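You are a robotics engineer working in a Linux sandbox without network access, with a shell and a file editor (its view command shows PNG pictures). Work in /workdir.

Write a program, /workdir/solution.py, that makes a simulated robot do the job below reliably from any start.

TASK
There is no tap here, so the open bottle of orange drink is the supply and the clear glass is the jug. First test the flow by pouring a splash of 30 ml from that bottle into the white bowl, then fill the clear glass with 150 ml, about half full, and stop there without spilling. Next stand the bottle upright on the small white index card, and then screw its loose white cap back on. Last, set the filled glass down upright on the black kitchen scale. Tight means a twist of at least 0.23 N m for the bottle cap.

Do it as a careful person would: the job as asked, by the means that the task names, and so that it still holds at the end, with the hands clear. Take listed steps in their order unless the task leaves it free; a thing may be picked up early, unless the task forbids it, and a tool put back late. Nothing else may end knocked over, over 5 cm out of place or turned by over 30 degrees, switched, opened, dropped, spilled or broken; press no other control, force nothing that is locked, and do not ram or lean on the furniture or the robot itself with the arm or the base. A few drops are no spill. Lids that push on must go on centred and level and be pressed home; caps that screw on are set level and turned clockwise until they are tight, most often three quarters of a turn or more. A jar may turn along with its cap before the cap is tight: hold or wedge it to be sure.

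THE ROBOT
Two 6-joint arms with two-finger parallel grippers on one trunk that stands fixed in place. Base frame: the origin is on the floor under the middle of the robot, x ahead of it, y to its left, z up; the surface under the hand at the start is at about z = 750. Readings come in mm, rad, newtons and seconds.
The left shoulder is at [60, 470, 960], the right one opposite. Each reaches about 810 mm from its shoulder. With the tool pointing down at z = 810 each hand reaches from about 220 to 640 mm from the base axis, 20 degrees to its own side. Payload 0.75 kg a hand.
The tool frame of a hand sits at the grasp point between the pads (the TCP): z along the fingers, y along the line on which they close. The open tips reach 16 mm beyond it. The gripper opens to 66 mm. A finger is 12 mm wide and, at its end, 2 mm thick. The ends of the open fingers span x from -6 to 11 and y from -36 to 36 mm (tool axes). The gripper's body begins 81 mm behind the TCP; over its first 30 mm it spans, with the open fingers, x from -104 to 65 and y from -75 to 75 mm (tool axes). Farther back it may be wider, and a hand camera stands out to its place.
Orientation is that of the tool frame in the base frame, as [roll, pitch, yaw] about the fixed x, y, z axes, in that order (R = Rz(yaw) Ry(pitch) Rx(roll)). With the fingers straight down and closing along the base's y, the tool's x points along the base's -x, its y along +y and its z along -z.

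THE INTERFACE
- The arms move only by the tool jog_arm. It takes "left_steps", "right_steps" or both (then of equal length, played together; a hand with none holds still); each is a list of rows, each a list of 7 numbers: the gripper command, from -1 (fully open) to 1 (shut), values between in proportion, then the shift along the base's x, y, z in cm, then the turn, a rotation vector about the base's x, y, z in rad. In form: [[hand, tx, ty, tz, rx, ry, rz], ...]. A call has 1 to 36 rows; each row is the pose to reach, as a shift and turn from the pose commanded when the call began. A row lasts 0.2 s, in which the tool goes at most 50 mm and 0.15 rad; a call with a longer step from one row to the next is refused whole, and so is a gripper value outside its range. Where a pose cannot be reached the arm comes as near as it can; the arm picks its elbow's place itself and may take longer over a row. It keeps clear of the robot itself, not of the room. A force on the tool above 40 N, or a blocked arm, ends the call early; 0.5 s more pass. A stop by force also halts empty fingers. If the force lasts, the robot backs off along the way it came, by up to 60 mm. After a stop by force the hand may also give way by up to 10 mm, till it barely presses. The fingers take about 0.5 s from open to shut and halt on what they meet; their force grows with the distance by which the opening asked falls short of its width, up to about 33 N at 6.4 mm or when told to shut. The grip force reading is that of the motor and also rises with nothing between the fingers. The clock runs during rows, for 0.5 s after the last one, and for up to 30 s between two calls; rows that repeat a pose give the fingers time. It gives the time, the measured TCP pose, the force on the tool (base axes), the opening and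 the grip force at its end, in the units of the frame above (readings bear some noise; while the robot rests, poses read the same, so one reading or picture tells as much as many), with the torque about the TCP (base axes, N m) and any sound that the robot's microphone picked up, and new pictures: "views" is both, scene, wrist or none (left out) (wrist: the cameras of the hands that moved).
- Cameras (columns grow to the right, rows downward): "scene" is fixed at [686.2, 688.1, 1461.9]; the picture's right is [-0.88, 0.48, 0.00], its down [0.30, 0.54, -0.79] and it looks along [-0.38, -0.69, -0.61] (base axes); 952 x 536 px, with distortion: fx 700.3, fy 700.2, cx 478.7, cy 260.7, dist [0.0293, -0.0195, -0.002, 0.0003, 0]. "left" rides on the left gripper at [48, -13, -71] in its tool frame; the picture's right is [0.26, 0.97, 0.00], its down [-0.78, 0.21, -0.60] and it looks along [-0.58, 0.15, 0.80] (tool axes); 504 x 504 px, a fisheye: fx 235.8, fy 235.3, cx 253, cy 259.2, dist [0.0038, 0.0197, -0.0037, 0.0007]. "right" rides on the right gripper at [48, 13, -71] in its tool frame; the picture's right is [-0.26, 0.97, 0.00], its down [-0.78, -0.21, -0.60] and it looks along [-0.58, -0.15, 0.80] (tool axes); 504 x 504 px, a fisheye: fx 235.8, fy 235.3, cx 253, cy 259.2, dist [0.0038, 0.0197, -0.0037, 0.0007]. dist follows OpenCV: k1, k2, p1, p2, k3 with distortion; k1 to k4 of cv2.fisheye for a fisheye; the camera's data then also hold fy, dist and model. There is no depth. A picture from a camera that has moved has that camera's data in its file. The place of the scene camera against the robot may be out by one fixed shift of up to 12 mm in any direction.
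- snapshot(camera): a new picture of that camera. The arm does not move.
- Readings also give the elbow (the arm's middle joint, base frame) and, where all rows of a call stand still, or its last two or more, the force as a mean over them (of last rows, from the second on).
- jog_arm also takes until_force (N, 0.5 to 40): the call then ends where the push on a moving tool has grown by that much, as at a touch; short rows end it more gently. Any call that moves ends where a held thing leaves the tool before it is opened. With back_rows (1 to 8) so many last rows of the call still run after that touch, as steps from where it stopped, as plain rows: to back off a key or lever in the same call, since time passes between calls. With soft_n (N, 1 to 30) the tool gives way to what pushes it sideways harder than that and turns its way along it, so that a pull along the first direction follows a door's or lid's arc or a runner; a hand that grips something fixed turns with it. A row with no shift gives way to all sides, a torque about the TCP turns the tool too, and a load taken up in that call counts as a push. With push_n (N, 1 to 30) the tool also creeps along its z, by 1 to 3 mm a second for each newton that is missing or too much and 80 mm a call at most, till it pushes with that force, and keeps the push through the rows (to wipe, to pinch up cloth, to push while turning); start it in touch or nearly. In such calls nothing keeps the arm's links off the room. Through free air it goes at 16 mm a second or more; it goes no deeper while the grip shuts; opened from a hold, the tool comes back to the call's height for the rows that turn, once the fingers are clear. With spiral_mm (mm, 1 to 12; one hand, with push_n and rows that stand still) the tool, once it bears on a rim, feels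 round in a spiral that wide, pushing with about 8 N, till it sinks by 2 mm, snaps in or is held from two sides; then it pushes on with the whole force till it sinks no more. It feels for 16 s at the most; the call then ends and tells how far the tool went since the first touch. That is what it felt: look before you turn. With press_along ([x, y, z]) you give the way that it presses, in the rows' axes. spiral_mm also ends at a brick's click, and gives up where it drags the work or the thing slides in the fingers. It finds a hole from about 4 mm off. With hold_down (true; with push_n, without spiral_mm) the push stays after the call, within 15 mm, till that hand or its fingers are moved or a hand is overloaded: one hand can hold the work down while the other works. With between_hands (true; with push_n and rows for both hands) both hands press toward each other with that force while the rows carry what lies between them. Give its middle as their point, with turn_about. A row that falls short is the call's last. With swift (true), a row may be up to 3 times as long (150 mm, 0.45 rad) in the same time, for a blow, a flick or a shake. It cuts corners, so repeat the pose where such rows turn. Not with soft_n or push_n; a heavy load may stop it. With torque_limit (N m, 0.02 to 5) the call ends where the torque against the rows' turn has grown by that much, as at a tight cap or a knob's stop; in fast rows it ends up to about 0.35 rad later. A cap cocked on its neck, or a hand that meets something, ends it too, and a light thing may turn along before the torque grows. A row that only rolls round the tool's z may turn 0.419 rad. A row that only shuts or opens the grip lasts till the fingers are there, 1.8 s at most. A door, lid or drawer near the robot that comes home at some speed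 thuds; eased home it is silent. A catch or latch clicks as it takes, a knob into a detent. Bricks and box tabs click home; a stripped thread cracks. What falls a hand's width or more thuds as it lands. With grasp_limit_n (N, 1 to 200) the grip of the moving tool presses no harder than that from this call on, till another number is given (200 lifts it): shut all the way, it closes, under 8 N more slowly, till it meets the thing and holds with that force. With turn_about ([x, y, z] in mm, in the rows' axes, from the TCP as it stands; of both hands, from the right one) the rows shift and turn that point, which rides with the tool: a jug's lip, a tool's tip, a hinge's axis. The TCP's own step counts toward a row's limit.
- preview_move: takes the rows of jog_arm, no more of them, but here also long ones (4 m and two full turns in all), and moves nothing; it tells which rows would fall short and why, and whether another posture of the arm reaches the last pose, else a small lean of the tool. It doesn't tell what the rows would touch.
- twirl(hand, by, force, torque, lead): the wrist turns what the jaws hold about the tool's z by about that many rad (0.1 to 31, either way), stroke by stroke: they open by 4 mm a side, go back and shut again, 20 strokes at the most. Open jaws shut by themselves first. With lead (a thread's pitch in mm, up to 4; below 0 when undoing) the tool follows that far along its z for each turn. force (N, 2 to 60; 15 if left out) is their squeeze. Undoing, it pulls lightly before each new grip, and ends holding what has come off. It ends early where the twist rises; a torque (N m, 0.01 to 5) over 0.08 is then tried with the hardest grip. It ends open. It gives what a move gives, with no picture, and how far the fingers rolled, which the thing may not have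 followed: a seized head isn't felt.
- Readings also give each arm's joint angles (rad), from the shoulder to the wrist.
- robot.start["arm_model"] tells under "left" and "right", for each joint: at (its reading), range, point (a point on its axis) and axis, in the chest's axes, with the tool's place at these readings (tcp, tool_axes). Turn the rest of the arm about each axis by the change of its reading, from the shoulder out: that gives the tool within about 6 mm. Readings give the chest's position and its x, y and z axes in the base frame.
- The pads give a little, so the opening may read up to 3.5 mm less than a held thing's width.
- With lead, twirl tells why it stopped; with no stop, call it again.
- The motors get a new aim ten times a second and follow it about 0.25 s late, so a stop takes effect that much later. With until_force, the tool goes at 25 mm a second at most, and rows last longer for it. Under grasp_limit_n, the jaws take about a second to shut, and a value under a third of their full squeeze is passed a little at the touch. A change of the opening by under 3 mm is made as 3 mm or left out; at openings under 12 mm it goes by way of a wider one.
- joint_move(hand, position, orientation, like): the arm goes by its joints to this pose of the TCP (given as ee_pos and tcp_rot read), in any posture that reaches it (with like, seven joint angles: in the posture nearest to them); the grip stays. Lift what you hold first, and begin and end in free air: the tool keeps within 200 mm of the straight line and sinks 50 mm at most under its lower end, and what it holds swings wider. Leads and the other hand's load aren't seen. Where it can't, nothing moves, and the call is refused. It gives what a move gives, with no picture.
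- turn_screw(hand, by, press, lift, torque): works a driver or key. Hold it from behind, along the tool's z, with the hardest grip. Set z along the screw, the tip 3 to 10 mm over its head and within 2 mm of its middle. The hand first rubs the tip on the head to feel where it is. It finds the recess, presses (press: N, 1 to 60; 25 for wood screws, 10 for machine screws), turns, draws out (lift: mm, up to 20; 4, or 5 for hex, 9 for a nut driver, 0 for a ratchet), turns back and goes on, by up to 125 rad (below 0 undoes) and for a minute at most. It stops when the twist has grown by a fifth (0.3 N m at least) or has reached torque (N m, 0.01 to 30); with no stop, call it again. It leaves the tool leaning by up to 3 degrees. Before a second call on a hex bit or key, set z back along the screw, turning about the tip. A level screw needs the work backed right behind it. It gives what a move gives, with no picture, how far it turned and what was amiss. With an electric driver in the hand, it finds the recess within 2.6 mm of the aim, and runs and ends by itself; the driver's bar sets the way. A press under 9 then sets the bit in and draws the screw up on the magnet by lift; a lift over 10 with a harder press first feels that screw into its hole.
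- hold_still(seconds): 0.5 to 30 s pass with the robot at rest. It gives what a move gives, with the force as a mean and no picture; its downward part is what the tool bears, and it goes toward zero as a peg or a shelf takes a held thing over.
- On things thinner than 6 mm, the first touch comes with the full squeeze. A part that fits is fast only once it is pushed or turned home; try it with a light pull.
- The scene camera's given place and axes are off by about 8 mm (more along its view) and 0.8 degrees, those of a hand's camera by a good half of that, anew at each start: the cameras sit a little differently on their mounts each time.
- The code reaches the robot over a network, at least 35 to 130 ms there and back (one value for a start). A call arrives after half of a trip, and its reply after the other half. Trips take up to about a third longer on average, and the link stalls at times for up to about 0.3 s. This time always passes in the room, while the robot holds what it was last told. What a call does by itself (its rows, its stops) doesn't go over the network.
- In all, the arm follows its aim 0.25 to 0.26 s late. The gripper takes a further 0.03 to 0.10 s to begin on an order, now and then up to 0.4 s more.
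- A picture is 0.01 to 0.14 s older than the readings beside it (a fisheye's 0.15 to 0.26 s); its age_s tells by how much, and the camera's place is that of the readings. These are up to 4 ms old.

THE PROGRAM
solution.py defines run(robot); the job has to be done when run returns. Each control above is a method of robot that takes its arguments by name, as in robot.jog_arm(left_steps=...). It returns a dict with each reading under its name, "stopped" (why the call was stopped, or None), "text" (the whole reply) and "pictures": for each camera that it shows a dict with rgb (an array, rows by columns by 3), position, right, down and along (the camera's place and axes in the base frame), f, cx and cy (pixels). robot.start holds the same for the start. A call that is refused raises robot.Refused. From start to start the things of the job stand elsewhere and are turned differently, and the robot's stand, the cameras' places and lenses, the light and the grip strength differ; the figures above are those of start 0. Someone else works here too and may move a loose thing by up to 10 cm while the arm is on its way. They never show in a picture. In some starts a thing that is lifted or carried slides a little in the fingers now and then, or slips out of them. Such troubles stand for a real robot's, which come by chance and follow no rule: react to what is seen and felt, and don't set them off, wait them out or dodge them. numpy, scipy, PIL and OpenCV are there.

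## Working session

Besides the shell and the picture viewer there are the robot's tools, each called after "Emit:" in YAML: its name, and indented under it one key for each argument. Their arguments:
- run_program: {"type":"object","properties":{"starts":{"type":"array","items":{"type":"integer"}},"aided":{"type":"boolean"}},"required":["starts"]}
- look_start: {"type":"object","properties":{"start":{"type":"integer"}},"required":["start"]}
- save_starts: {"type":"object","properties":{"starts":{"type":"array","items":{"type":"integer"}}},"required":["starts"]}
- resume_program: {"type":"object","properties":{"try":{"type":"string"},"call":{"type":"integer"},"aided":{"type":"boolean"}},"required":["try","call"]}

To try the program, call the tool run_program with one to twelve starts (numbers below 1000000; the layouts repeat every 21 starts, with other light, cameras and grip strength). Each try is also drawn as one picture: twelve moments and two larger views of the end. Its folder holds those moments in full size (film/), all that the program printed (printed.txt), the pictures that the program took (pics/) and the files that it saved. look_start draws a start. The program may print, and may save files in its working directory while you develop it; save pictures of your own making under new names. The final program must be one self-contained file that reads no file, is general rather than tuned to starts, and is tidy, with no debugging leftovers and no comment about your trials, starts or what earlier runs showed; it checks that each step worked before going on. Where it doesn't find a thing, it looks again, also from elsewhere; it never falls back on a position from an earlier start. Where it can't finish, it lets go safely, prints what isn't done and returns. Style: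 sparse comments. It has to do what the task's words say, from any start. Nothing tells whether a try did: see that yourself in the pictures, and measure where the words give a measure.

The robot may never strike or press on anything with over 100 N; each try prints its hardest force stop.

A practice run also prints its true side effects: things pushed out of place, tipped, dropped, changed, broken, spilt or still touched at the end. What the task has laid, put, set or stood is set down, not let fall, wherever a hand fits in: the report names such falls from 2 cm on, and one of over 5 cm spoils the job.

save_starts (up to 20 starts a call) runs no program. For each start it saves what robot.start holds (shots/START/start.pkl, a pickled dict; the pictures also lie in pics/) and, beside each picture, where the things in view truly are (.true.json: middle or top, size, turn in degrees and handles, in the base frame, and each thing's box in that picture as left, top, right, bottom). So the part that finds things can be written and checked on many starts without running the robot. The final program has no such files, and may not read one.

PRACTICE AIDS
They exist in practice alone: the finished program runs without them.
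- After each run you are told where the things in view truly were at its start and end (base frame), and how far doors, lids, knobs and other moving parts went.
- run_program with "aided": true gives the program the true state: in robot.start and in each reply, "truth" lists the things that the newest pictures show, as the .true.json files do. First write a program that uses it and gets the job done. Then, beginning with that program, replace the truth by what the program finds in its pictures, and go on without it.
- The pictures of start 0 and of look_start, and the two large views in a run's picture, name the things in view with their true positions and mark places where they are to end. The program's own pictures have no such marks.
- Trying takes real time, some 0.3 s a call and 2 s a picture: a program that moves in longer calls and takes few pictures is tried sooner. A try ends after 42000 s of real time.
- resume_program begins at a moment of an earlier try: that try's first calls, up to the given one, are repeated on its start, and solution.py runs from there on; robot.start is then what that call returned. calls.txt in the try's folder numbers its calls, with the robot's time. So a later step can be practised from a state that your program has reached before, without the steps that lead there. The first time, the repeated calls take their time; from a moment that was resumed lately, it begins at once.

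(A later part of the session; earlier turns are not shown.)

```bash
cd /workdir; cat src/b_vision.py
```

```text
Edge = namedtuple('Edge', 'points tangents layer contrast width')
Shape = namedtuple('Shape', 'name outline size height yaws')
Seen = namedtuple('Seen', 'place up yaw score level')


def circle(radius, z, count, layer, contrast, width=0.0):
    """With a width, a line that is brighter than both sides; without, an area that is brighter than what is round it.

    A negative contrast means darker.
    """
    a = np.pi * (2 * np.arange(count) + 1) / count
    return Edge(np.c_[radius * np.cos(a), radius * np.sin(a), 0 * a + z], np.c_[-np.sin(a), np.cos(a), 0 * a], layer, contrast, width)


def strokes(ends, count, layer, contrast):
    """Straight edges, each given by its two ends, with the area on their left."""
    u = (np.arange(count)[:, None] + 0.5) / count
    ends = np.array(ends, float)
    points = [a + (b - a) * u for a, b in ends]
    tangents = [(b - a) / np.linalg.norm(b - a) + 0 * u for a, b in ends]
    return Edge(np.vstack(points), np.vstack(tangents), layer, contrast, 0.0)


def rectangle(x, y, corner, count, layer, contrast):
    a, b = x - corner, y - corner
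    ends = [[(x, -b, 0), (x, b, 0)], [(a, y, 0), (-a, y, 0)], [(-x, b, 0), (-x, -b, 0)], [(-a, -y, 0), (a, -y, 0)]]
    return strokes(ends, count, layer, contrast)


def flanks(radius, low, high, away, count, layer, contrast):
    """The two sides of an upright cylinder, seen from so far along -x."""
    x = -radius * min(radius / away, 0.9)
    y = np.sqrt(radius ** 2 - x ** 2)
    return strokes([[(x, -y, low), (x, -y, high)], [(x, y, high), (x, y, low)]], count, layer, contrast)


def bottle_outline(away):
    """The pale ring on the neck, the label's upper edge, its sides, its orange band and the drink near the foot."""
    return [circle(19.4, 0, 40, 'white', 0.08, 4.0), circle(35, -49.5, 28, 'any', 0.13), flanks(35, -78, -54, away, 4, 'any', 0.13),
            flanks(35, -99, -87, away, 4, 'drink', 0.12), flanks(35, -175, -150, away, 5, 'drink', 0.12)]


BOTTLE = Shape('bottle', bottle_outline, 18, 187, None)
CAPPED = BOTTLE._replace(outline=lambda away: [circle(20.0, 21.5, 36, 'any', 0.13), *bottle_outline(away)[1:]])
BOTTLE_RINGS = (22, 0), (36, -44), (36, -187)
NECK = Shape('neck', lambda away: bottle_outline(away)[:1], 20, 187, [0])
CAP = Shape('cap', lambda away: [circle(20.0, 0, 36, 'white', 0.18)], 20, 15, [0])
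BOWL = Shape('bowl', lambda away: [circle(74.5, 0, 48, 'white', 0.2)], 75, 68, [0])
GLASS = Shape('glass', lambda away: [circle(37.5, 0, 56, 'bright', -0.08, 2.0)], 30, 92, [0])
GLASS_FROM_SIDE = GLASS._replace(outline=lambda away: [
    circle(37.5, 0, 56, 'bright', -0.08, 1.0), strokes([[(-33.5, 27, -78), (-33.5, -27, -78)]], 30, 'bright', -0.08)._replace(width=1.0)])
CARD = Shape('card', lambda away: [rectangle(63.5, 38, 4, 10, 'white', 0.2)], 55, 2, np.arange(20) * np.pi / 20)
SCALE = Shape('scale', lambda away: [rectangle(85, 110, 22, 12, 'bright', -0.2)], 100, 18, np.arange(20) * np.pi / 20)


class View:
    """One picture of a hand's camera."""

    def __init__(self, picture, centre, axes, tcp=None, hidden=()):
        self.lens, self.centre, self.axes, self.tcp = picture, centre, axes, tcp
        self.rgb = cv2.GaussianBlur(picture['rgb'].astype(np.float32), (0, 0), 0.6)
        red, green, blue = cv2.split(self.rgb)
        self.layers = {'white': self.rgb.min(2) + 8, 'bright': self.rgb.max(2) + 8, 'pale': (blue + 8) / (red + 8),
                       'drink': 0.25 + np.clip((red - green) / (red + green + 16), 0.1, 0.6)}
        rows, columns = red.shape
        self.clear = np.zeros((rows, columns), np.uint8)
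        cv2.circle(self.clear, (columns // 2, rows // 2), int(0.495 * columns), 1, -1)
        self.clear[[0, -1]] = self.clear[:, [0, -1]] = 0
        for corners in hidden:
            cv2.fillPoly(self.clear, [self.project(corners).round().astype(np.int32)], 0)
        self.clear = cv2.erode(self.clear, np.ones((5, 5), np.uint8))

    def hide(self, place, up, *rings):
        """Leave out what lies behind a round thing, given by the radii and heights of its rings."""
        points = np.vstack([circle(radius, z, 24, None, 0).points for radius, z in rings]) @ tilt_to(up).T + place
        cv2.fillPoly(self.clear, [cv2.convexHull(self.project(points).round().astype(np.int32))], 0)
        return self

    def project(self, points):
        x, y, z = np.moveaxis((points - self.centre) @ self.axes, -1, 0)
        radius = np.hypot(x, y) + 1e-9
        angle = np.arctan2(radius, z)
        scale = angle * np.polyval([*self.lens['dist'][::-1], 1], np.minimum(angle, 1.4) ** 2) / radius
        return np.stack([self.lens['cx'] + self.lens['f'] * scale * x, self.lens['cy'] + self.lens['fy'] * scale * y], -1)

    def standing(self, place, up, points):
        """The pixels of points on a thing at this levelled place."""
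        return self.project(self.tcp + (place + points - self.tcp) @ tilt_to(up).T)

    def sample(self, layer, pixels):
        flat = pixels.reshape(-1, 2)
        values = map_coordinates(layer, [flat[:, 1], flat[:, 0]], order=int(layer.dtype != np.uint8), mode='nearest')
        return values.reshape(pixels.shape[:-1])

    def whiteness(self, place, radius):
        return np.median(self.sample(self.layers['white'], self.project(place + circle(radius, 0, 36, None, 0).points)))

    def trace(self, points, tangents):
        """Pixels of an outline's points, and the directions to its area."""
        pixels = self.project(points)
        along = self.project(points + 0.5 * tangents) - pixels
        return pixels, along[..., ::-1] * [1, -1] / np.linalg.norm(along, axis=-1, keepdims=True)

    def gap(self, edge, distance):
        return 1.3 + 0.62 * edge.width * self.lens['f'] / distance

    def response(self, edge, gap, read):
        """1 where the picture shows this edge with its usual contrast; read(layer, k) reads k pixels inward."""
        def contrast(a, b):
            return (a - b) / (a + b) / edge.contrast

        if edge.layer == 'any':
            value = np.hypot(*(contrast(read(self.layers[name], gap), read(self.layers[name], -gap)) for name in ('bright', 'pale')))
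            return np.minimum(value, value ** 0.3)
        layer = self.layers[edge.layer]
        inside, outside = read(layer, gap), read(layer, -gap)
        if not edge.width:
            return contrast(inside, outside)
        middle = sum(read(layer, k * (gap - 1.3)) for k in (-0.7, -0.25, 0.25, 0.7)) / 4
        sides = np.stack([contrast(middle, inside), contrast(middle, outside)])
        return 0.75 * sides.min(0) + 0.25 * sides.max(0)

    def across(self, edge, pixels, inward, gap):
        return self.response(edge, gap, lambda layer, k: self.sample(layer, pixels + k * inward))

    def candidates(self, shape, near, radius):
        """The likeliest places and turns of a thing that stands on the table; the first two lie close to near."""
        near = at(near, TABLE + shape.height)
        distance = np.linalg.norm(near - self.centre)
        step = max(0.13 * shape.size, 2.2 * distance / self.lens['f'])
        sight = (near - self.centre) / distance
        frame = tilt_to(sight)
        across, depths = np.arange(-radius - 25, radius + 25, step), np.arange(-radius - 25, radius + 25, 0.07 * distance)
        places = near + np.stack(np.meshgrid(across, across, depths), -1).reshape(-1, 3) @ frame.T
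        slack = 20 + 0.06 * np.hypot(*(places - self.centre).T[:2])
        places = places[(np.hypot(*(places - near).T[:2]) < radius + 0.04 * distance) & (np.abs(places[:, 2] - near[2]) < slack)]
        places = places[np.linalg.norm(places - self.centre, axis=1) > 0.5 * distance]
        if not len(places):
            return []
        facing = np.arctan2(*(places - self.centre).T[1::-1])
        edges = shape.outline(span(near, self.centre))[:2 if distance < 220 else None]
        maps = [self.edge_maps(edge, distance, int(round(0.6 * step * self.lens['f'] / distance))) for edge in edges]
        best, turns = np.zeros(len(places)), np.zeros(len(places))
        for yaw in [facing] if shape.yaws is None else [np.full(1, yaw) for yaw in shape.yaws]:
            spin, total, seen = Rotation.from_euler('z', yaw).as_matrix().transpose(0, 2, 1), 0.0, 0.0
            for edge, stack in zip(edges, maps):
                pixels, inward = self.trace(places[:, None] + edge.points[::2] @ spin, edge.tangents[::2] @ spin)
                u, v = np.moveaxis(np.clip(pixels.round().astype(int), 0, np.array(self.clear.shape[::-1]) - 1), -1, 0)
                sector = np.round(np.arctan2(inward[..., 1], inward[..., 0]) * len(stack) / (2 * np.pi)).astype(int)
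                total = total + (stack[sector % len(stack), v, u] * self.clear[v, u]).sum(1)
                seen = seen + (0.4 + 0.6 * self.clear[v, u]).sum(1)
            turns = np.where(total / seen > best, yaw, turns)
            best = np.maximum(best, total / seen)
        found, pixels = [], self.project(places)
        for within in [35] * 2 + [np.inf] * 6:
            i = int(np.argmax(best * (np.hypot(*(places - near).T[:2]) < within)))
            if best[i] > 0.2:
                found.append((places[i], turns[i]))
            best[np.linalg.norm(pixels - pixels[i], axis=1) < 0.22 * shape.size * self.lens['f'] / distance] = 0
        return found

    def edge_maps(self, edge, distance, slack):
        gap, maps = self.gap(edge, distance) + 0.4, []
        for angle in np.arange(16) * np.pi / 8:
            def read(layer, k):
                return cv2.warpAffine(layer, np.c_[np.eye(2), -k * heading(angle)[:2]], layer.shape[::-1],
                                      borderMode=cv2.BORDER_REPLICATE)

            maps.append(cv2.dilate(np.clip(self.response(edge, gap, read), 0, 1), np.ones((2 * slack + 1, 2 * slack + 1), np.uint8)))
        return np.array(maps)

    def settle(self, edges, posed, start, spread, ranges):
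        """Fit the numbers that place some edges; posed(numbers, points) gives the points in the base frame."""
        numbers, spread = np.array(start, float), np.array(spread, float)
        points = np.vstack([edge.points for edge in edges])
        for reach in ranges:
            offsets = np.arange(-reach, reach + 0.01, 0.25)
            targets, normals, strength, visible = [], [], [], []
            for edge in edges:
                here = posed(numbers, edge.points)
                pixels, inward = self.trace(here, posed(numbers, edge.points + edge.tangents) - here)
                gap = self.gap(edge, np.linalg.norm(here - self.centre, axis=1))[:, None, None]
                value = self.across(edge, pixels[:, None] + offsets[:, None] * inward[:, None], inward[:, None], gap)
                pick = np.argmax(value * (1 - 0.3 * (offsets / reach) ** 2), 1)
                targets.append(pixels + offsets[pick, None] * inward)
                normals.append(inward)
                strength.append(np.clip(value[np.arange(len(pick)), pick], 0, 1))
                visible.append(self.sample(self.clear, pixels))
            targets, normals, strength, visible = map(np.concatenate, (targets, normals, strength, visible))

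            def misses(trial):
                return ((self.project(posed(trial, points)) - targets) * normals).sum(1)

            for _ in range(4):
                miss = misses(numbers)
                weight = strength * visible / 0.9 / np.sqrt(1 + (miss / (0.25 * reach + 0.3)) ** 2)
                slopes = np.array([(misses(numbers + 1e-4 * row) - miss) * 1e4 for row in np.diag(spread)]).T
                matrix = np.vstack([slopes * weight[:, None], np.eye(len(spread))])
                numbers -= spread * np.linalg.lstsq(matrix, np.r_[miss * weight, numbers / spread], rcond=None)[0]
        support = strength * visible * (np.abs(misses(numbers)) < 0.8 * ranges[-1])
        return numbers, float(support.sum() / (0.25 + 0.75 * visible).sum())

    def refine(self, shape, place, yaw):
        """Fit a standing thing, allowing for the camera being tilted against its readings."""
        def posed(numbers, points):
            spot = at(place[:2] + numbers[:2], TABLE + shape.height + numbers[2])
            turn = np.arctan2(*(spot - self.centre)[1::-1]) if shape.yaws is None else yaw + numbers[5]
            return self.centre + (points @ rot_z(turn).T + spot - self.centre) @ rot([*numbers[3:5], 0]).T

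        size = shape.size * self.lens['f'] / np.linalg.norm(place - self.centre)
        ranges = [round(max(k * size, least)) for k, least in ((0.16, 4), (0.1, 3), (0.05, 2), (0.03, 2))]
        start = [0, 0, place[2] - TABLE - shape.height, 0, 0, 0]
        free = shape.yaws is not None and len(shape.yaws) > 1
        edges = shape.outline(span(place, self.centre))
        numbers, score = self.settle(edges, posed, start, [300, 300, 8, 0.045, 0.045, 1 if free else 1e-3], ranges)
        found, tilt = posed(numbers, np.zeros((1, 3)))[0], rot([*numbers[3:5], 0])
        distance = np.linalg.norm(found - self.centre)
        odd = (numbers[2] / (18 + 0.04 * distance)) ** 4 + (np.hypot(*numbers[3:5]) / 0.2) ** 4
        odd += (np.linalg.norm(found - place) / (0.4 * distance)) ** 4
        if shape.name == 'cap' and distance > 170:
            top = self.sample(self.layers['white'], self.project(posed(numbers, np.vstack([k * edges[0].points for k in (0.2, 0.45, 0.7)]))))
            odd += (top.std() / top.mean() / 0.2) ** 4
        return Seen(found, tilt[:, 2], yaw + numbers[5], score / (1 + odd), self.tcp + tilt.T @ (found - self.tcp))

    def find(self, shape, near, radius):
        fits = [self.refine(shape, *candidate) for candidate in self.candidates(shape, near, radius)]
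        best = max(fits, key=lambda fit: fit.score + 0.08 * (span(fit.level, near) < 35), default=None)
        return best and self.polish(shape, best, near, radius + 40)

    def polish(self, shape, best, near, radius):
        for shift in np.vstack([np.eye(3), -np.eye(3)]) * 0.25 * shape.size:
            fit = self.refine(shape, best.place + shift, best.yaw)
            if fit.score > best.score + 0.02 and span(fit.place, near) < radius:
                best = fit
        return best

    def held(self, shape, place, up, lean, rise=8.0):
        """Fit a thing near the hand that is about at this place, give or take rise, and leans from up by about lean."""
        ahead = place - self.centre - up * ((place - self.centre) @ up)
        away = np.linalg.norm(ahead)
        frame = np.stack([ahead / away, np.cross(up, ahead / away), up], 1)

        def posed(numbers, points):
            return place + numbers[:3] + points @ (frame @ rot([*numbers[3:], 0])).T

        fits = [self.settle(shape.outline(away), posed, [*shift, 0, 0], [8, 8, rise, lean, lean], [9, 6, 4, 3, 2])
                for shift in np.vstack([np.zeros(3), 5 * frame.T, -5 * frame.T, -10 * up, -15 * up])]
        numbers, score = max(fits, key=lambda fit: fit[1])
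        return Seen(place + numbers[:3], frame @ rot([*numbers[3:], 0])[:, 2], 0.0, score, place + numbers[:3])


class Eye:
    """A hand's camera. It finds its true place on the hand from the outline of the fingers."""

    def __init__(self, arm):
        self.arm = arm
        picture = arm.bot.state['pictures'][arm.name]
        self.place = arm.R.T @ (np.array(picture['position']) - arm.p)
        self.axes = arm.R.T @ np.array([picture['right'], picture['down'], picture['along']], float).T
        self.given = self.place, self.axes
        self.backlit = [picture['rgb']]

    def finger(self, side, top, inner):
        """The corners of a fingertip, and points so far back along its two outer edges."""
        y = self.arm.opening / 2
        upper, lower = np.array([11, side * (y + 1.25), 16]), np.array([1, side * y, 16])
        return (upper + np.outer(top, [0.193, 0.457 * side, -1]), lower + np.outer(inner, [-0.364, 0.1 * side, -1]))

    def calibrate(self, picture):
        self.backlit.append(picture['rgb'])
        view, ends = View({**picture, 'rgb': np.max(self.backlit, 0)}, *self.given), []
        for side in (-1, 1):
            top, inner = self.finger(side, [2, 24], [36, 2, 0])
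            ends += [pair[::-side] for pair in (inner[:2], inner[2] + [[2, 0, 0], [8, 0, 0]], top)]
        edge = strokes(ends, 10, 'bright', -0.25)
        grid = np.arange(-15, 15.1, 1.5)
        shifts = np.stack(np.meshgrid(grid, grid, grid[::2]), -1).reshape(-1, 3)
        pixels, inward = view.trace(edge.points[::2] - shifts[:, None], edge.tangents[::2])
        shift = shifts[np.argmax(np.clip(view.across(edge, pixels, inward, 2.5), 0, 2).mean(1))]
        numbers, score = view.settle([edge], lambda k, points: view.centre + (points - k[:3] - view.centre) @ rot(k[3:]),
                                     [*shift, 0, 0, 0], [6, 6, 6, 0.005, 0.005, 0.005], [5, 3, 2])
        if score > 0.7:
            self.place, self.axes = view.centre + numbers[:3], rot(numbers[3:]) @ view.axes
        return score

    def view(self, picture):
        arm = self.arm
        if len(self.backlit) < 4 and arm.opening > 64:
            self.calibrate(picture)
        p, R, hidden = arm.p, arm.R, []
        for side in (-1, 1):
            top, inner = self.finger(side, np.linspace(80, 0, 9), np.linspace(0, 95, 9))
            hidden.append(p + np.vstack([top, inner, [-10, 150 * side, -80]]) @ R.T)
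        return View(picture, p + R @ self.place, R @ self.axes, p, hidden)

    def look(self):
        return self.view(self.arm.bot.call('snapshot', camera=self.arm.name)['pictures'][self.arm.name])


class Hold:
    """How a round thing sits in a hand: the middle of its top ring and its axis, in the tool's frame."""

    def __init__(self, eye, shape, place, up):
        arm = self.arm = eye.arm
        self.eye, self.shape, self.origin = eye, shape, (arm.p, arm.R)
        self.point, self.axis = arm.R.T @ (place - arm.p), arm.R.T @ up
        self.seen = self.inspect()
        self.first, self.up = self.point, arm.R @ self.axis

    @property
    def place(self):
        return self.arm.p + self.arm.R @ self.point

    @property
    def slide(self):
        return float((self.first - self.point) @ self.axis)

    def inspect(self, view=None):
        arm = self.arm
        seen = (view or self.eye.look()).held(self.shape, self.place, arm.R @ self.axis, 0.08 if self.shape.name == 'bottle' else 0.03)
        if seen.score > 0.42:
            axis = arm.R.T @ seen.up
            axis[1] *= self.shape is GLASS or self.shape.name == 'bottle' and abs(axis[1]) > 0.07
            self.point, self.axis = arm.R.T @ (seen.place - arm.p), axis / np.linalg.norm(axis)
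        return seen.score > 0.42

    def view(self, *rings):
        """A new picture without the held thing, whose shape is given as for View.hide."""
        return self.eye.look().hide(self.place, self.arm.R @ self.axis, *rings)

    def upright(self, R, up=None):
        """The orientation near this one in which the thing is as upright as it stood, or along up."""
        up = rot_z(rotvec(R @ self.origin[1].T)[2]) @ self.up if up is None else up
        return Rotation.align_vectors([up], [R @ self.axis])[0].as_matrix() @ R
```

```bash
cd /workdir; ls runs/027_start64; cut -c1-220 runs/027_start64/printed.txt | head -70; cat dev/fakepour.py | head -60
```

```text
calls.pkl
calls.txt
film
film.png
log.txt
pics
printed.txt
solution.py
start.pkl
ended by exception
# first-order flow model for the stand-in
FV.tcp=property(lambda s:np.zeros(3)); FV.centre=np.zeros(3)
def _flow(s,dt):
    if not hasattr(s,'ml'): s.ml=dict(bowl=0.,glass=0.); s.hist=[(0,dict(s.ml))]
    th=np.degrees(np.arccos(np.clip(s.ax['bottle'][2],-1,1)))
    for _ in range(10):
        ex=(th-ONSET)*21-sum(s.ml.values()); k='bowl' if span(s.top['bottle'],s.top['bowl'])<60 else 'glass'
        s.ml[k]+=max(ex,0)/3.5*dt/10
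    s.clock=getattr(s,'clock',0)+dt; s.hist.append((s.clock,dict(s.ml)))
_jog=Fake.jog_arm
def _j(s,**a):
    _flow(s,.3); s.t+=.3; key=[k for k in a if 'steps' in k][0]; r=None
    if key=='left_steps' and s.ax['bottle'][2]<.5:
        p0,R0=s.cmd['left']
        for row in a[key]: s.cmd['left']=p0,R0; _jog(s,left_steps=[row]); s.t-=.5; _flow(s,.2)
        s.t+=.5; _flow(s,.5); return s.rep()
    return _jog(s,**a)
Fake.jog_arm=_j; ONSET=float(os.environ.get('ONSET',79))
def _seen(k):
    _flow(F,.17); F.t+=.17
    return [m for t,m in F.hist if t<=F.clock-.3][-1][k]+np.random.randn()*.4
BowlGauge.__call__=lambda s:_seen('bowl'); GlassGauge.__call__=lambda s:max(_seen('glass'),40)
_go=go
def go(r):
    _go(r)
    if hasattr(F,'ml'): print([round(v) for v in F.ml.values()],'wet s',round(sum(b[0]-a[0] for a,b in zip(F.hist,F.hist[1:]) if a[1]!=b[1])),end=' ')
```

```bash
cd /workdir; cut -c1-230 runs/027_start64/log.txt | head -90; cat dev/fake.py | head -120
```

```text
  find survey bottle 0.83 [ 488.2 -103.   932.8] up [-1.5  1.2] d 338.01
  find survey bowl 0.94 [383.3 293.  823. ] up [-0.7 -0.6] d 78.42
  find survey glass 0.66 [496.2  19.1 846.5] up [0.1 1.9] d 221.05
  find survey glass 0.79 [503.8   2.3 847.6] up [-0.6 -1.9] d 104.12
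  find take_bottle bottle 0.77 [509.2 -85.6 935.7] up [ 0.  -1.1] d 27.24
  find take_bottle bottle 0.78 [511.1 -88.2 936.1] up [ 0.  -1.5] d 3.21
  find take_bottle bottle 0.8 [510.1 -87.8 936.9] up [-1.2  0. ] d 1.01
set_opening[0]  35.4 l [502.1 -84.2 938.6] F [0, -2, 4] Tz -0.06 g 37.4 bottle[504,-92,852]y81t0
  held take_bottle bottle 0.77 at [-0.9  0.7  9.8] axis [57.2  0.6 -4. ]
pick_up[42]  38.8 l [ 513.  -102.3  991.1] F [-7, 10, -10] Tz 0.11 g 34.6 bottle[514,-111,901]y81t1
  held take_bottle bottle 0.73 at [-5.5  1.3 11. ] axis [57.1  0.1 -4.3]
stretch[]  50.0 l [ 298.9   -9.8 1061.5] F [0, -8, -12] Tz 0.02 g 34.6 bottle[303,-18,969]y108t3
hoist[1060]  50.0 l [ 298.9   -9.8 1061.5] F [0, -8, -12] Tz 0.02 g 34.6 bottle[303,-18,969]y108t3
  held hoist_bottle bottle 0.82 at [-10.3   1.1  10.4] axis [57.1  0.3 -4.8]
TROUBLE Slid hoist_bottle the bottle has slid
  held put_back bottle 0.81 at [-10.3   0.9  10.3] axis [57.1  0.1 -5. ]
lower[913] True 63.4 l [501.8 -85.8 946.4] F [-1, 2, 1] Tz -0.13 g 34.6 bottle[503,-94,852]y79t0
set_opening[45]  65.3 l [501.8 -85.9 946.5] F [-1, 0, 1] Tz -0.09 g 44.5 bottle[503,-94,852]y79t0
set_opening[66]  66.9 l [501.8 -85.7 945.8] F [-1, 2, -1] Tz 0.06 g 65.5 bottle[503,-94,852]y79t0
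  find take_bottle bottle 0.77 [510.2 -87.8 933.9] up [ 0.1 -0.5] d 0.1
  find take_bottle bottle 0.75 [508.8 -89.  937.4] up [ 0.3 -1.3] d 1.84
  find take_bottle bottle 0.81 [508.9 -90.4 935.6] up [-1.1 -0.3] d 1.39
set_opening[0]  80.8 l [501.8 -87.6 936.7] F [-9, 13, 5] Tz -0.03 g 37.9 bottle[503,-95,852]y79t0
  held take_bottle bottle 0.75 at [-0.2  0.6  8. ] axis [57.2  0.9 -3.6]
pick_up[42]  84.1 l [ 511.8 -105.   991.7] F [-5, 6, -12] Tz 0.12 g 34.6 bottle[513,-113,903]y80t1
  held take_bottle bottle 0.72 at [-4.9  1.4  9.7] axis [57.1 -0.4 -4.1]
STOP 86.4 hoist_bottle stopped in row 8 (left hand): the force on the tool passed its limit at 40 N (the readings are from after the 
stretch[]  99.5 l [ 323.9   88.3 1057.4] F [0, -8, 0] Tz -0.0 g 34.6 bottle[329,85,962]y134t2
hoist[1060]  99.5 l [ 323.9   88.3 1057.4] F [0, -8, 0] Tz -0.0 g 34.6 bottle[329,85,962]y134t2
  held hoist_bottle bottle 0.76 at [-11.3   1.    9. ] axis [56.7  0.5 -8.5]
TROUBLE Slid hoist_bottle the bottle has slid
  held put_back bottle 0.78 at [-13.2   1.3  10.7] axis [56.7  0.3 -8.1]
lower[915] True 111.4 l [500.4 -89.5 948.2] F [4, -9, -1] Tz -0.06 g 34.6 bottle[501,-96,852]y81t1
set_opening[45]  113.4 l [500.3 -89.8 948.8] F [-1, 0, 1] Tz -0.09 g 44.5 bottle[500,-96,852]y81t0
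set_opening[66]  115.0 l [500.3 -89.6 948.1] F [-1, -1, 0] Tz 0.03 g 65.5 bottle[500,-96,852]y81t0
  find take_bottle bottle 0.78 [506.4 -90.8 933.7] up [ 0.2 -0.5] d 2.54
  find take_bottle bottle 0.79 [506.3 -90.9 937.1] up [ 0.3 -1.2] d 0.2
  find take_bottle bottle 0.79 [505.7 -92.4 935.9] up [-1.  -0.4] d 1.51
set_opening[0]  128.7 l [497.8 -88.  938.9] F [-8, 17, 4] Tz 0.07 g 35.4 bottle[500,-96,852]y81t0
  held take_bottle bottle 0.76 at [-3.2  0.5  9.4] axis [57.   0.3 -5.5]
pick_up[42]  132.0 l [ 505.9 -106.6  991.7] F [-5, 7, -11] Tz 0.1 g 34.6 bottle[508,-114,903]y81t1
  held take_bottle bottle 0.79 at [-5.1  0.8 10.2] axis [57.1 -0.3 -4.9]
stretch[]  143.7 l [ 334.7   23.7 1059.3] F [1, -2, -14] Tz 0.04 g 34.6 bottle[339,18,962]y115t2
hoist[1060]  143.7 l [ 334.7   23.7 1059.3] F [1, -2, -14] Tz 0.04 g 34.6 bottle[339,18,962]y115t2
  held hoist_bottle bottle 0.81 at [-14.3   0.8   9.6] axis [57.  -0.1 -5.9]
TROUBLE Slid hoist_bottle the bottle has slid
  held put_back bottle 0.82 at [-14.5   0.8   9.9] axis [57.  -0.1 -6.2]
lower[915] True 157.6 l [497.1 -87.6 951.4] F [-1, 4, -2] Tz -0.07 g 34.6 bottle[499,-94,852]y82t0
set_opening[45]  159.6 l [497.1 -87.6 951.4] F [-1, 1, 1] Tz -0.07 g 44.5 bottle[499,-93,852]y82t0
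set_opening[66]  161.1 l [497.2 -87.3 950.8] F [-2, 3, 0] Tz 0.05 g 65.5 bottle[499,-93,852]y82t0
  find take_bottle bottle 0.8 [504.7 -88.8 934.7] up [-0.4 -1.2] d 3.66
  find take_bottle bottle 0.78 [504.9 -88.4 937.1] up [ 0.2 -1.4] d 0.43
  find take_bottle bottle 0.78 [506.1 -89.9 936.8] up [-1.4 -1.6] d 1.85
set_opening[0]  174.9 l [498.2 -86.3 937. ] F [-9, 14, 4] Tz -0.03 g 37.0 bottle[500,-94,852]y82t0
  held take_bottle bottle 0.74 at [-1.7  0.3  8.8] axis [57.1 -0.6 -4.2]
pick_up[42]  178.3 l [ 508.3 -103.5  993.3] F [-3, 4, -12] Tz 0.08 g 34.6 bottle[510,-110,904]y83t0
  held take_bottle bottle 0.78 at [-5.   0.8  8.8] axis [57.1 -0.1 -4.4]
STOP 181.7 hoist_bottle stopped in row 13 (left hand): the force on the tool passed its limit at 40 N (the readings are from after the
stretch[]  194.2 l [ 293.5   67.4 1064.1] F [1, -18, -10] Tz 0.01 g 34.6 bottle[295,61,973]y129t3
hoist[1060]  194.2 l [ 293.5   67.4 1064.1] F [1, -18, -10] Tz 0.01 g 34.6 bottle[295,61,973]y129t3
  held hoist_bottle bottle 0.81 at [-8.6  1.6  9.8] axis [56.9  0.1 -7. ]
  held pour bottle 0.79 at [-7.7  0.9  8.4] axis [56.8 -0.2 -7.3]
  find pour bowl 0.64 [386.6 312.7 818.9] up [-0.1 -0.2] d 19.94
  find pour bowl 0.66 [385.7 312.5 818.7] up [-0.1 -0.1] d 0.92
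STOP 208.8 pour stopped in row 4 (left hand): the held thing left the tool; the commanded pose is now the measured one
TROUBLE Lost pour the left hand lost what it held
set_opening[66]  212.2 l [364.4 329.6 955.6] F [0, 1, -1] Tz -0.03 g 65.8 bottle[364,392,851]y114t31
  find survey bottle 0.61 [527.4 -96.1 954.8] up [-2.2  1.4] d 88.91
  find survey bottle 0.61 [557.9  81.6 933.3] up [-2.8  2.3] d 273.79
  find survey bottle 0.53 [576.9 211.5 934.7] up [1.1 1.1] d 197.15
  find survey bottle 0.51 [599.5 224.3 928.1] up [2.7 3.6] d 256.41
  find survey bottle 0.55 [543.2 -54.3 933.2] up [-0.4 -3.2] d 306.01
  find survey bottle 0.62 [368.7 379.9 921.6] up [ 0.3 -1.9] d 61.34
TROUBLE Trouble survey the bottle was not found
        ~~~~~^^^^^^^
  File "solution.py", line 1726, in steps
    WATCH[:] = watch; step(); log('DID', name, j.bot.state['t'], told(*NAMES))
                      ~~~~^^
  File "solution.py", line 1638, in g
    try: return f(self, *a, **k)
                ~^^^^^^^^^^^^^^^
  File "solution.py", line 1218, in pour
    self.carry(self.left, self.take_bottle, self.pour_all)
    ~~~~~~~~~~^^^^^^^^^^^^^^^^^^^^^^^^^^^^^^^^^^^^^^^^^^^^
  File "solution.py", line 1089, in carry
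    self.survey([self.hold.shape], [arm, self.left if arm is self.right else self.right])
    ~~~~~~~~~~~^^^^^^^^^^^^^^^^^^^^^^^^^^^^^^^^^^^^^^^^^^^^^^^^^^^^^^^^^^^^^^^^^^^^^^^^^^
  File "solution.py", line 1638, in g
    try: return f(self, *a, **k)
                ~^^^^^^^^^^^^^^^
# perfect stand-in (kinematics + fake vision) for offline checks; run from tmp/
exec(open('/workdir/solution.py').read())
import json,glob,sys
def things(n):
    out={}
    for m in (n,(n+21)%42):
      for f in glob.glob(f'/workdir/shots/{m}/pics/*.true.json'):
        for t in json.load(open(f))['things']:
            if t['centre'][0]<720: out.setdefault(t['name'],t)
    return out
HALF=dict(bottle=85,cap=7.5,card=1,bowl=34,glass=46,scale=9)
class Fake:
    Refused=KeyError
    def __init__(s,n):
        s.start=pickle.load(open(f'/workdir/shots/{n}/start.pkl','rb')); T=things(n); b=Bot(s); s.arms=dict(left=b.left,right=b.right)
        s.top={k:np.array(T[v]['centre'],float)+UP*HALF[k] for k,v in NAMES.items()}; s.yaw={k:np.radians(T[v]['yaw']) for k,v in NAMES.items()}; s.ax={k:UP for k in NAMES}
        s.q={h:a.q for h,a in s.arms.items()}; s.cmd={h:a.forward(a.q)[:2] for h,a in s.arms.items()}; s.t=0; s.w=dict(left=66.,right=66.); s.att={}; s.turn=0; s.worst={}; s.start['truth']=s.rep()['truth']; s.said=set()
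    def rep(s,stop=None):
        r={'t':s.t,'stopped':stop,'text':'','truth':[dict(name=v,centre=(s.top[k]-s.ax[k]*HALF[k]).tolist(),yaw=np.degrees(s.yaw[k]),tilt=0,foot_top_z=0) for k,v in NAMES.items()]}
        for h,q in s.q.items(): r.update({f'{h}_joint angles':np.insert(q,2,0),f'{h}_grip_width':s.w[h],f'{h}_ft_force':[0,0,0],f'{h}_wrist_torque':np.array([0,0,.05+.45*(s.turn>4.71)])*(1 if h=='right' else -1)})
        return r
    def say(s,*a):
        if a[:3] not in s.said: s.said.add(a[:3]); print('  !!',*a,[f.name for f in traceback.extract_stack() if f.name not in ('g','say','to','jog_arm','call','_logged','send','_lsend','follow','<module>','go','carry')])
    def to(s,h,p,R):
        a=s.arms[h]; q=a.inverse(p,R)+[0,.025,.006,0,.003,0]; q=q+a.yielding(q,a.load); p,R,_=a.forward(q)
        tip=p+R@[11,0,16]
        if tip[2]<752 and s.w[h]<5:
            q=a.inverse(p+UP*(752-tip[2]),R); p,R,_=a.forward(q)
            if getattr(s,'tip',None) is not None: s.top['card']=s.top['card']+at(tip-s.tip,0)
            s.tip=tip
        else: s.tip=None
        if h in s.att:
            k,pt,ax=s.att[h]; c=p+R@pt; c0=s.top[k]
            floor={'bottle':937+18*(span(c,s.top['scale'])<80),'glass':842+18*(span(c,s.top['scale'])<80),'cap':s.top['bottle'][2]+(23 if span(c,s.top['bottle'])<2.5 or c0[2]<s.top['bottle'][2]+30 else 32) if span(c,s.top['bottle'])<20 else 765}[k]
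            if c[2]<floor and (R@ax)[2]>.9: q=a.inverse(p+UP*(floor-c[2]),R); p,R,_=a.forward(q)
            s.top[k],s.ax[k]=p+R@pt,R@ax
            if k=='bottle':
                if (s.top[k]-187*s.ax[k])[0]<222 or span(p+R@[-104,0,-96],a.shoulder)<130: s.say(TAG[0],'stand',round((s.top[k]-187*s.ax[k])[0]),round(span(p+R@[-104,0,-96],a.shoulder)))
                for o,r,z in (('glass',40,842),('bowl',75,818),('scale',120,768)):
                    for d in range(0,190,20):
                        c=s.top[k]-s.ax[k]*d; rr=18 if d<10 else 36; e=s.ax[k][2]
                        if span(c,s.top[o])<r+rr and c[2]-rr*np.sqrt(max(1-e*e,0))-7*e<z+3 and (o!='scale' or TAG[0] not in ('put_back','take_bottle','onto_card','weigh')): s.say(TAG[0],'bottle near',o,c.round())
        if np.abs(q-s.q[h]).max()>.6 or np.any(q<a.LOW-.05) or np.any(q>a.HIGH+.05) or a.reach(p,R)>(596 if h=='left' and p[1]<0 else 570): s.say(TAG[0],h,'range',q.round(2),np.abs(q-s.q[h]).max().round(2),round(a.reach(p,R)))
        s.q[h]=q; held=s.att.get(h,[0])[0]
        gaps=[(round(a.room(p,R,s.top[k],r,z)),k[:2]) for k,r,z in (('bottle',36,905),('glass',40,842),('bowl',75,818)) if k!=held and not (k=='glass' and 'glass' in TAG[0] or k=='glass' and TAG[0]=='onto_scale' or k=='bottle' and h=='left' and span(p,s.top[k])<70)]
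        o=s.arms['left' if h=='right' else 'right']; po,Ro,_=o.forward(s.q[o.name]); gaps.append((round(a.room_to(p,R,po,Ro)),'hands'))
        s.worst[TAG[0]]=min(s.worst.get(TAG[0],(999,'')),*gaps)
    def grip(s,h,g):
        p,R,_=s.arms[h].forward(s.q[h]); w=33*(1-g)
        for k,width,near in (('cap',40,np.linalg.norm(s.top['cap']-p)<20),('bottle',34.8,np.linalg.norm(s.top['bottle']-p)<14),('cone',52,np.linalg.norm(s.top['bottle']-p)<45 and h=='left'),('glass',2,abs(span(s.top['glass'],p)-38)<10 and p[2]<s.top['glass'][2])):
            if h in s.att: k=s.att[h][0]; width=s.w[h]; near=True
            if near and w<width:
                s.w[h]=width
                if h not in s.att and k!='cone': s.att[h]=k,R.T@(s.top[k]-p),R.T@s.ax[k]
                return
        s.w[h]=w; s.att.pop(h,None)
    def joint_move(s,hand,position,orientation,like): s.cmd[hand]=np.array(position),Rotation.from_euler('xyz',orientation).as_matrix(); s.to(hand,*s.cmd[hand]); return s.rep()
    def jog_arm(s,**a):
        for h in s.q:
            p0,R0=s.cmd[h]
            for r in a.get(h+'_steps',[]):
                s.grip(h,r[0]); last=s.cmd[h][1]; s.cmd[h]=p0+10*np.array(r[1:4]),rot(r[4:])@R0; s.to(h,*s.cmd[h]); s.t+=.2
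                if TAG[0]=='tighten_cap' and h in s.att: s.turn-=rotvec(s.cmd[h][1]@last.T)[2]
        s.t+=.5; return s.rep()
    def snapshot(s,camera): return s.rep()
    def hold_still(s,seconds): s.t+=seconds; return s.rep()
class FV:
    def hide(s,*a): return s
    def whiteness(s,*a): return 200
    def find(s,shape,*a): k='bottle' if shape.name=='neck' else shape.name; return Seen(F.top[k].copy(),F.ax[k].copy(),F.yaw[k],.95,F.top[k].copy())
    refine=polish=held=find
Eye.look=lambda s:FV()
import os
if os.path.exists('/workdir/dev/fakepour.py'): exec(open('/workdir/dev/fakepour.py').read())
for n in map(int,sys.argv[1:]):
    F=Fake(n); TRUTH.clear(); _truth(F.start)
    try: go(F)
    except Exception as x: print('EXC',repr(x)[:90],[f.name for f in traceback.extract_tb(x.__traceback__)][-3:])
    print(n,round(F.t),'turn %.2f'%F.turn,*[f'{k[:8]}:{v[0]}{v[1]}' for k,v in F.worst.items() if v[0]<14])
```

View /workdir/runs/027_start64/film.png

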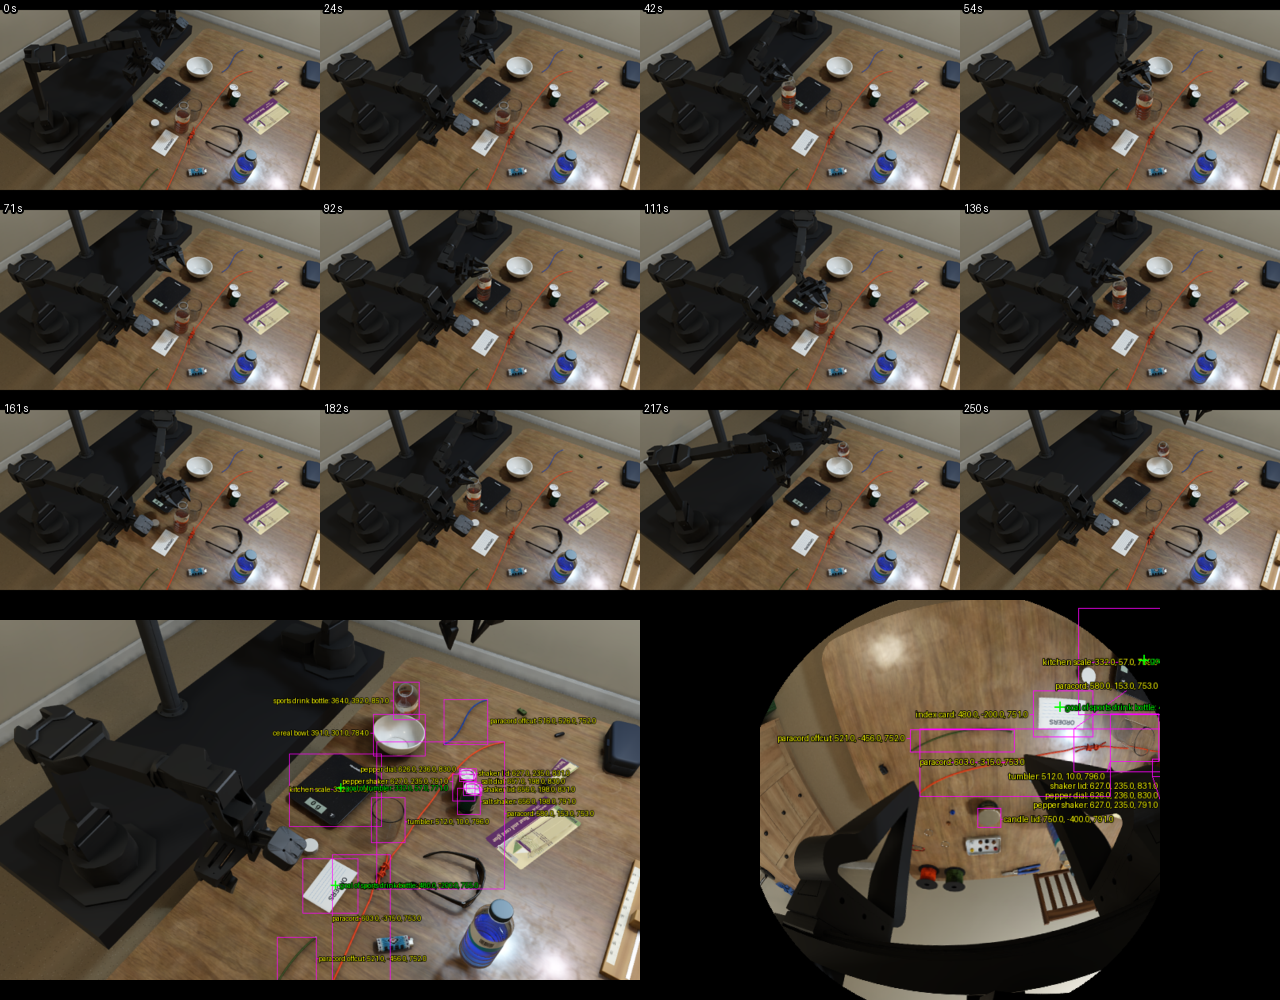

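```bash
cd /workdir; cat dev/trace2.py; grep -n "" runs/027_start64/calls.txt | sed -n '1,5p'; wc -l runs/027_start64/calls.txt
```

```text
# usage: trace2.py run hand first last [thing]
exec(open('/workdir/dev/off.py').read())
run,h=sys.argv[1:3]; f=Fake.__new__(Fake); f.start=pickle.load(open(f'/workdir/runs/{run}/start.pkl','rb')); b=Bot(f); a=getattr(b,h); C=calls(run)
np.set_printoptions(precision=1)
for i,e in list(enumerate(C))[int(sys.argv[3]):int(sys.argv[4]) or None]:
    b.state.update(e)
    if e['control']=='snapshot': continue
    t=[e['truth'].get(NAMES[n]) for n in sys.argv[5:]]
    print(i,e['tag'][:8],'%.1f'%e['t'],a.p,'r%.0f'%a.reach(a.p,a.R),'q',(1000*a.q[1:3]).round().astype(int),'F',a.read('ft_force').round().astype(int),'T',(100*a.read('wrist_torque')).round().astype(int),'g',a.opening,e[h+'_grip_force'],(e['stopped'] or '')[:60],*[f"{[int(v) for v in x['centre']]} y{x['yaw']:.0f} t{x.get('tilt')}" for x in t if x])
1:1 0.8 s joint_move
2:2 3.4 s jog_arm
3:3 4.2 s joint_move
4:4 8.3 s jog_arm
5:5 8.4 s snapshot
163 runs/027_start64/calls.txt
```

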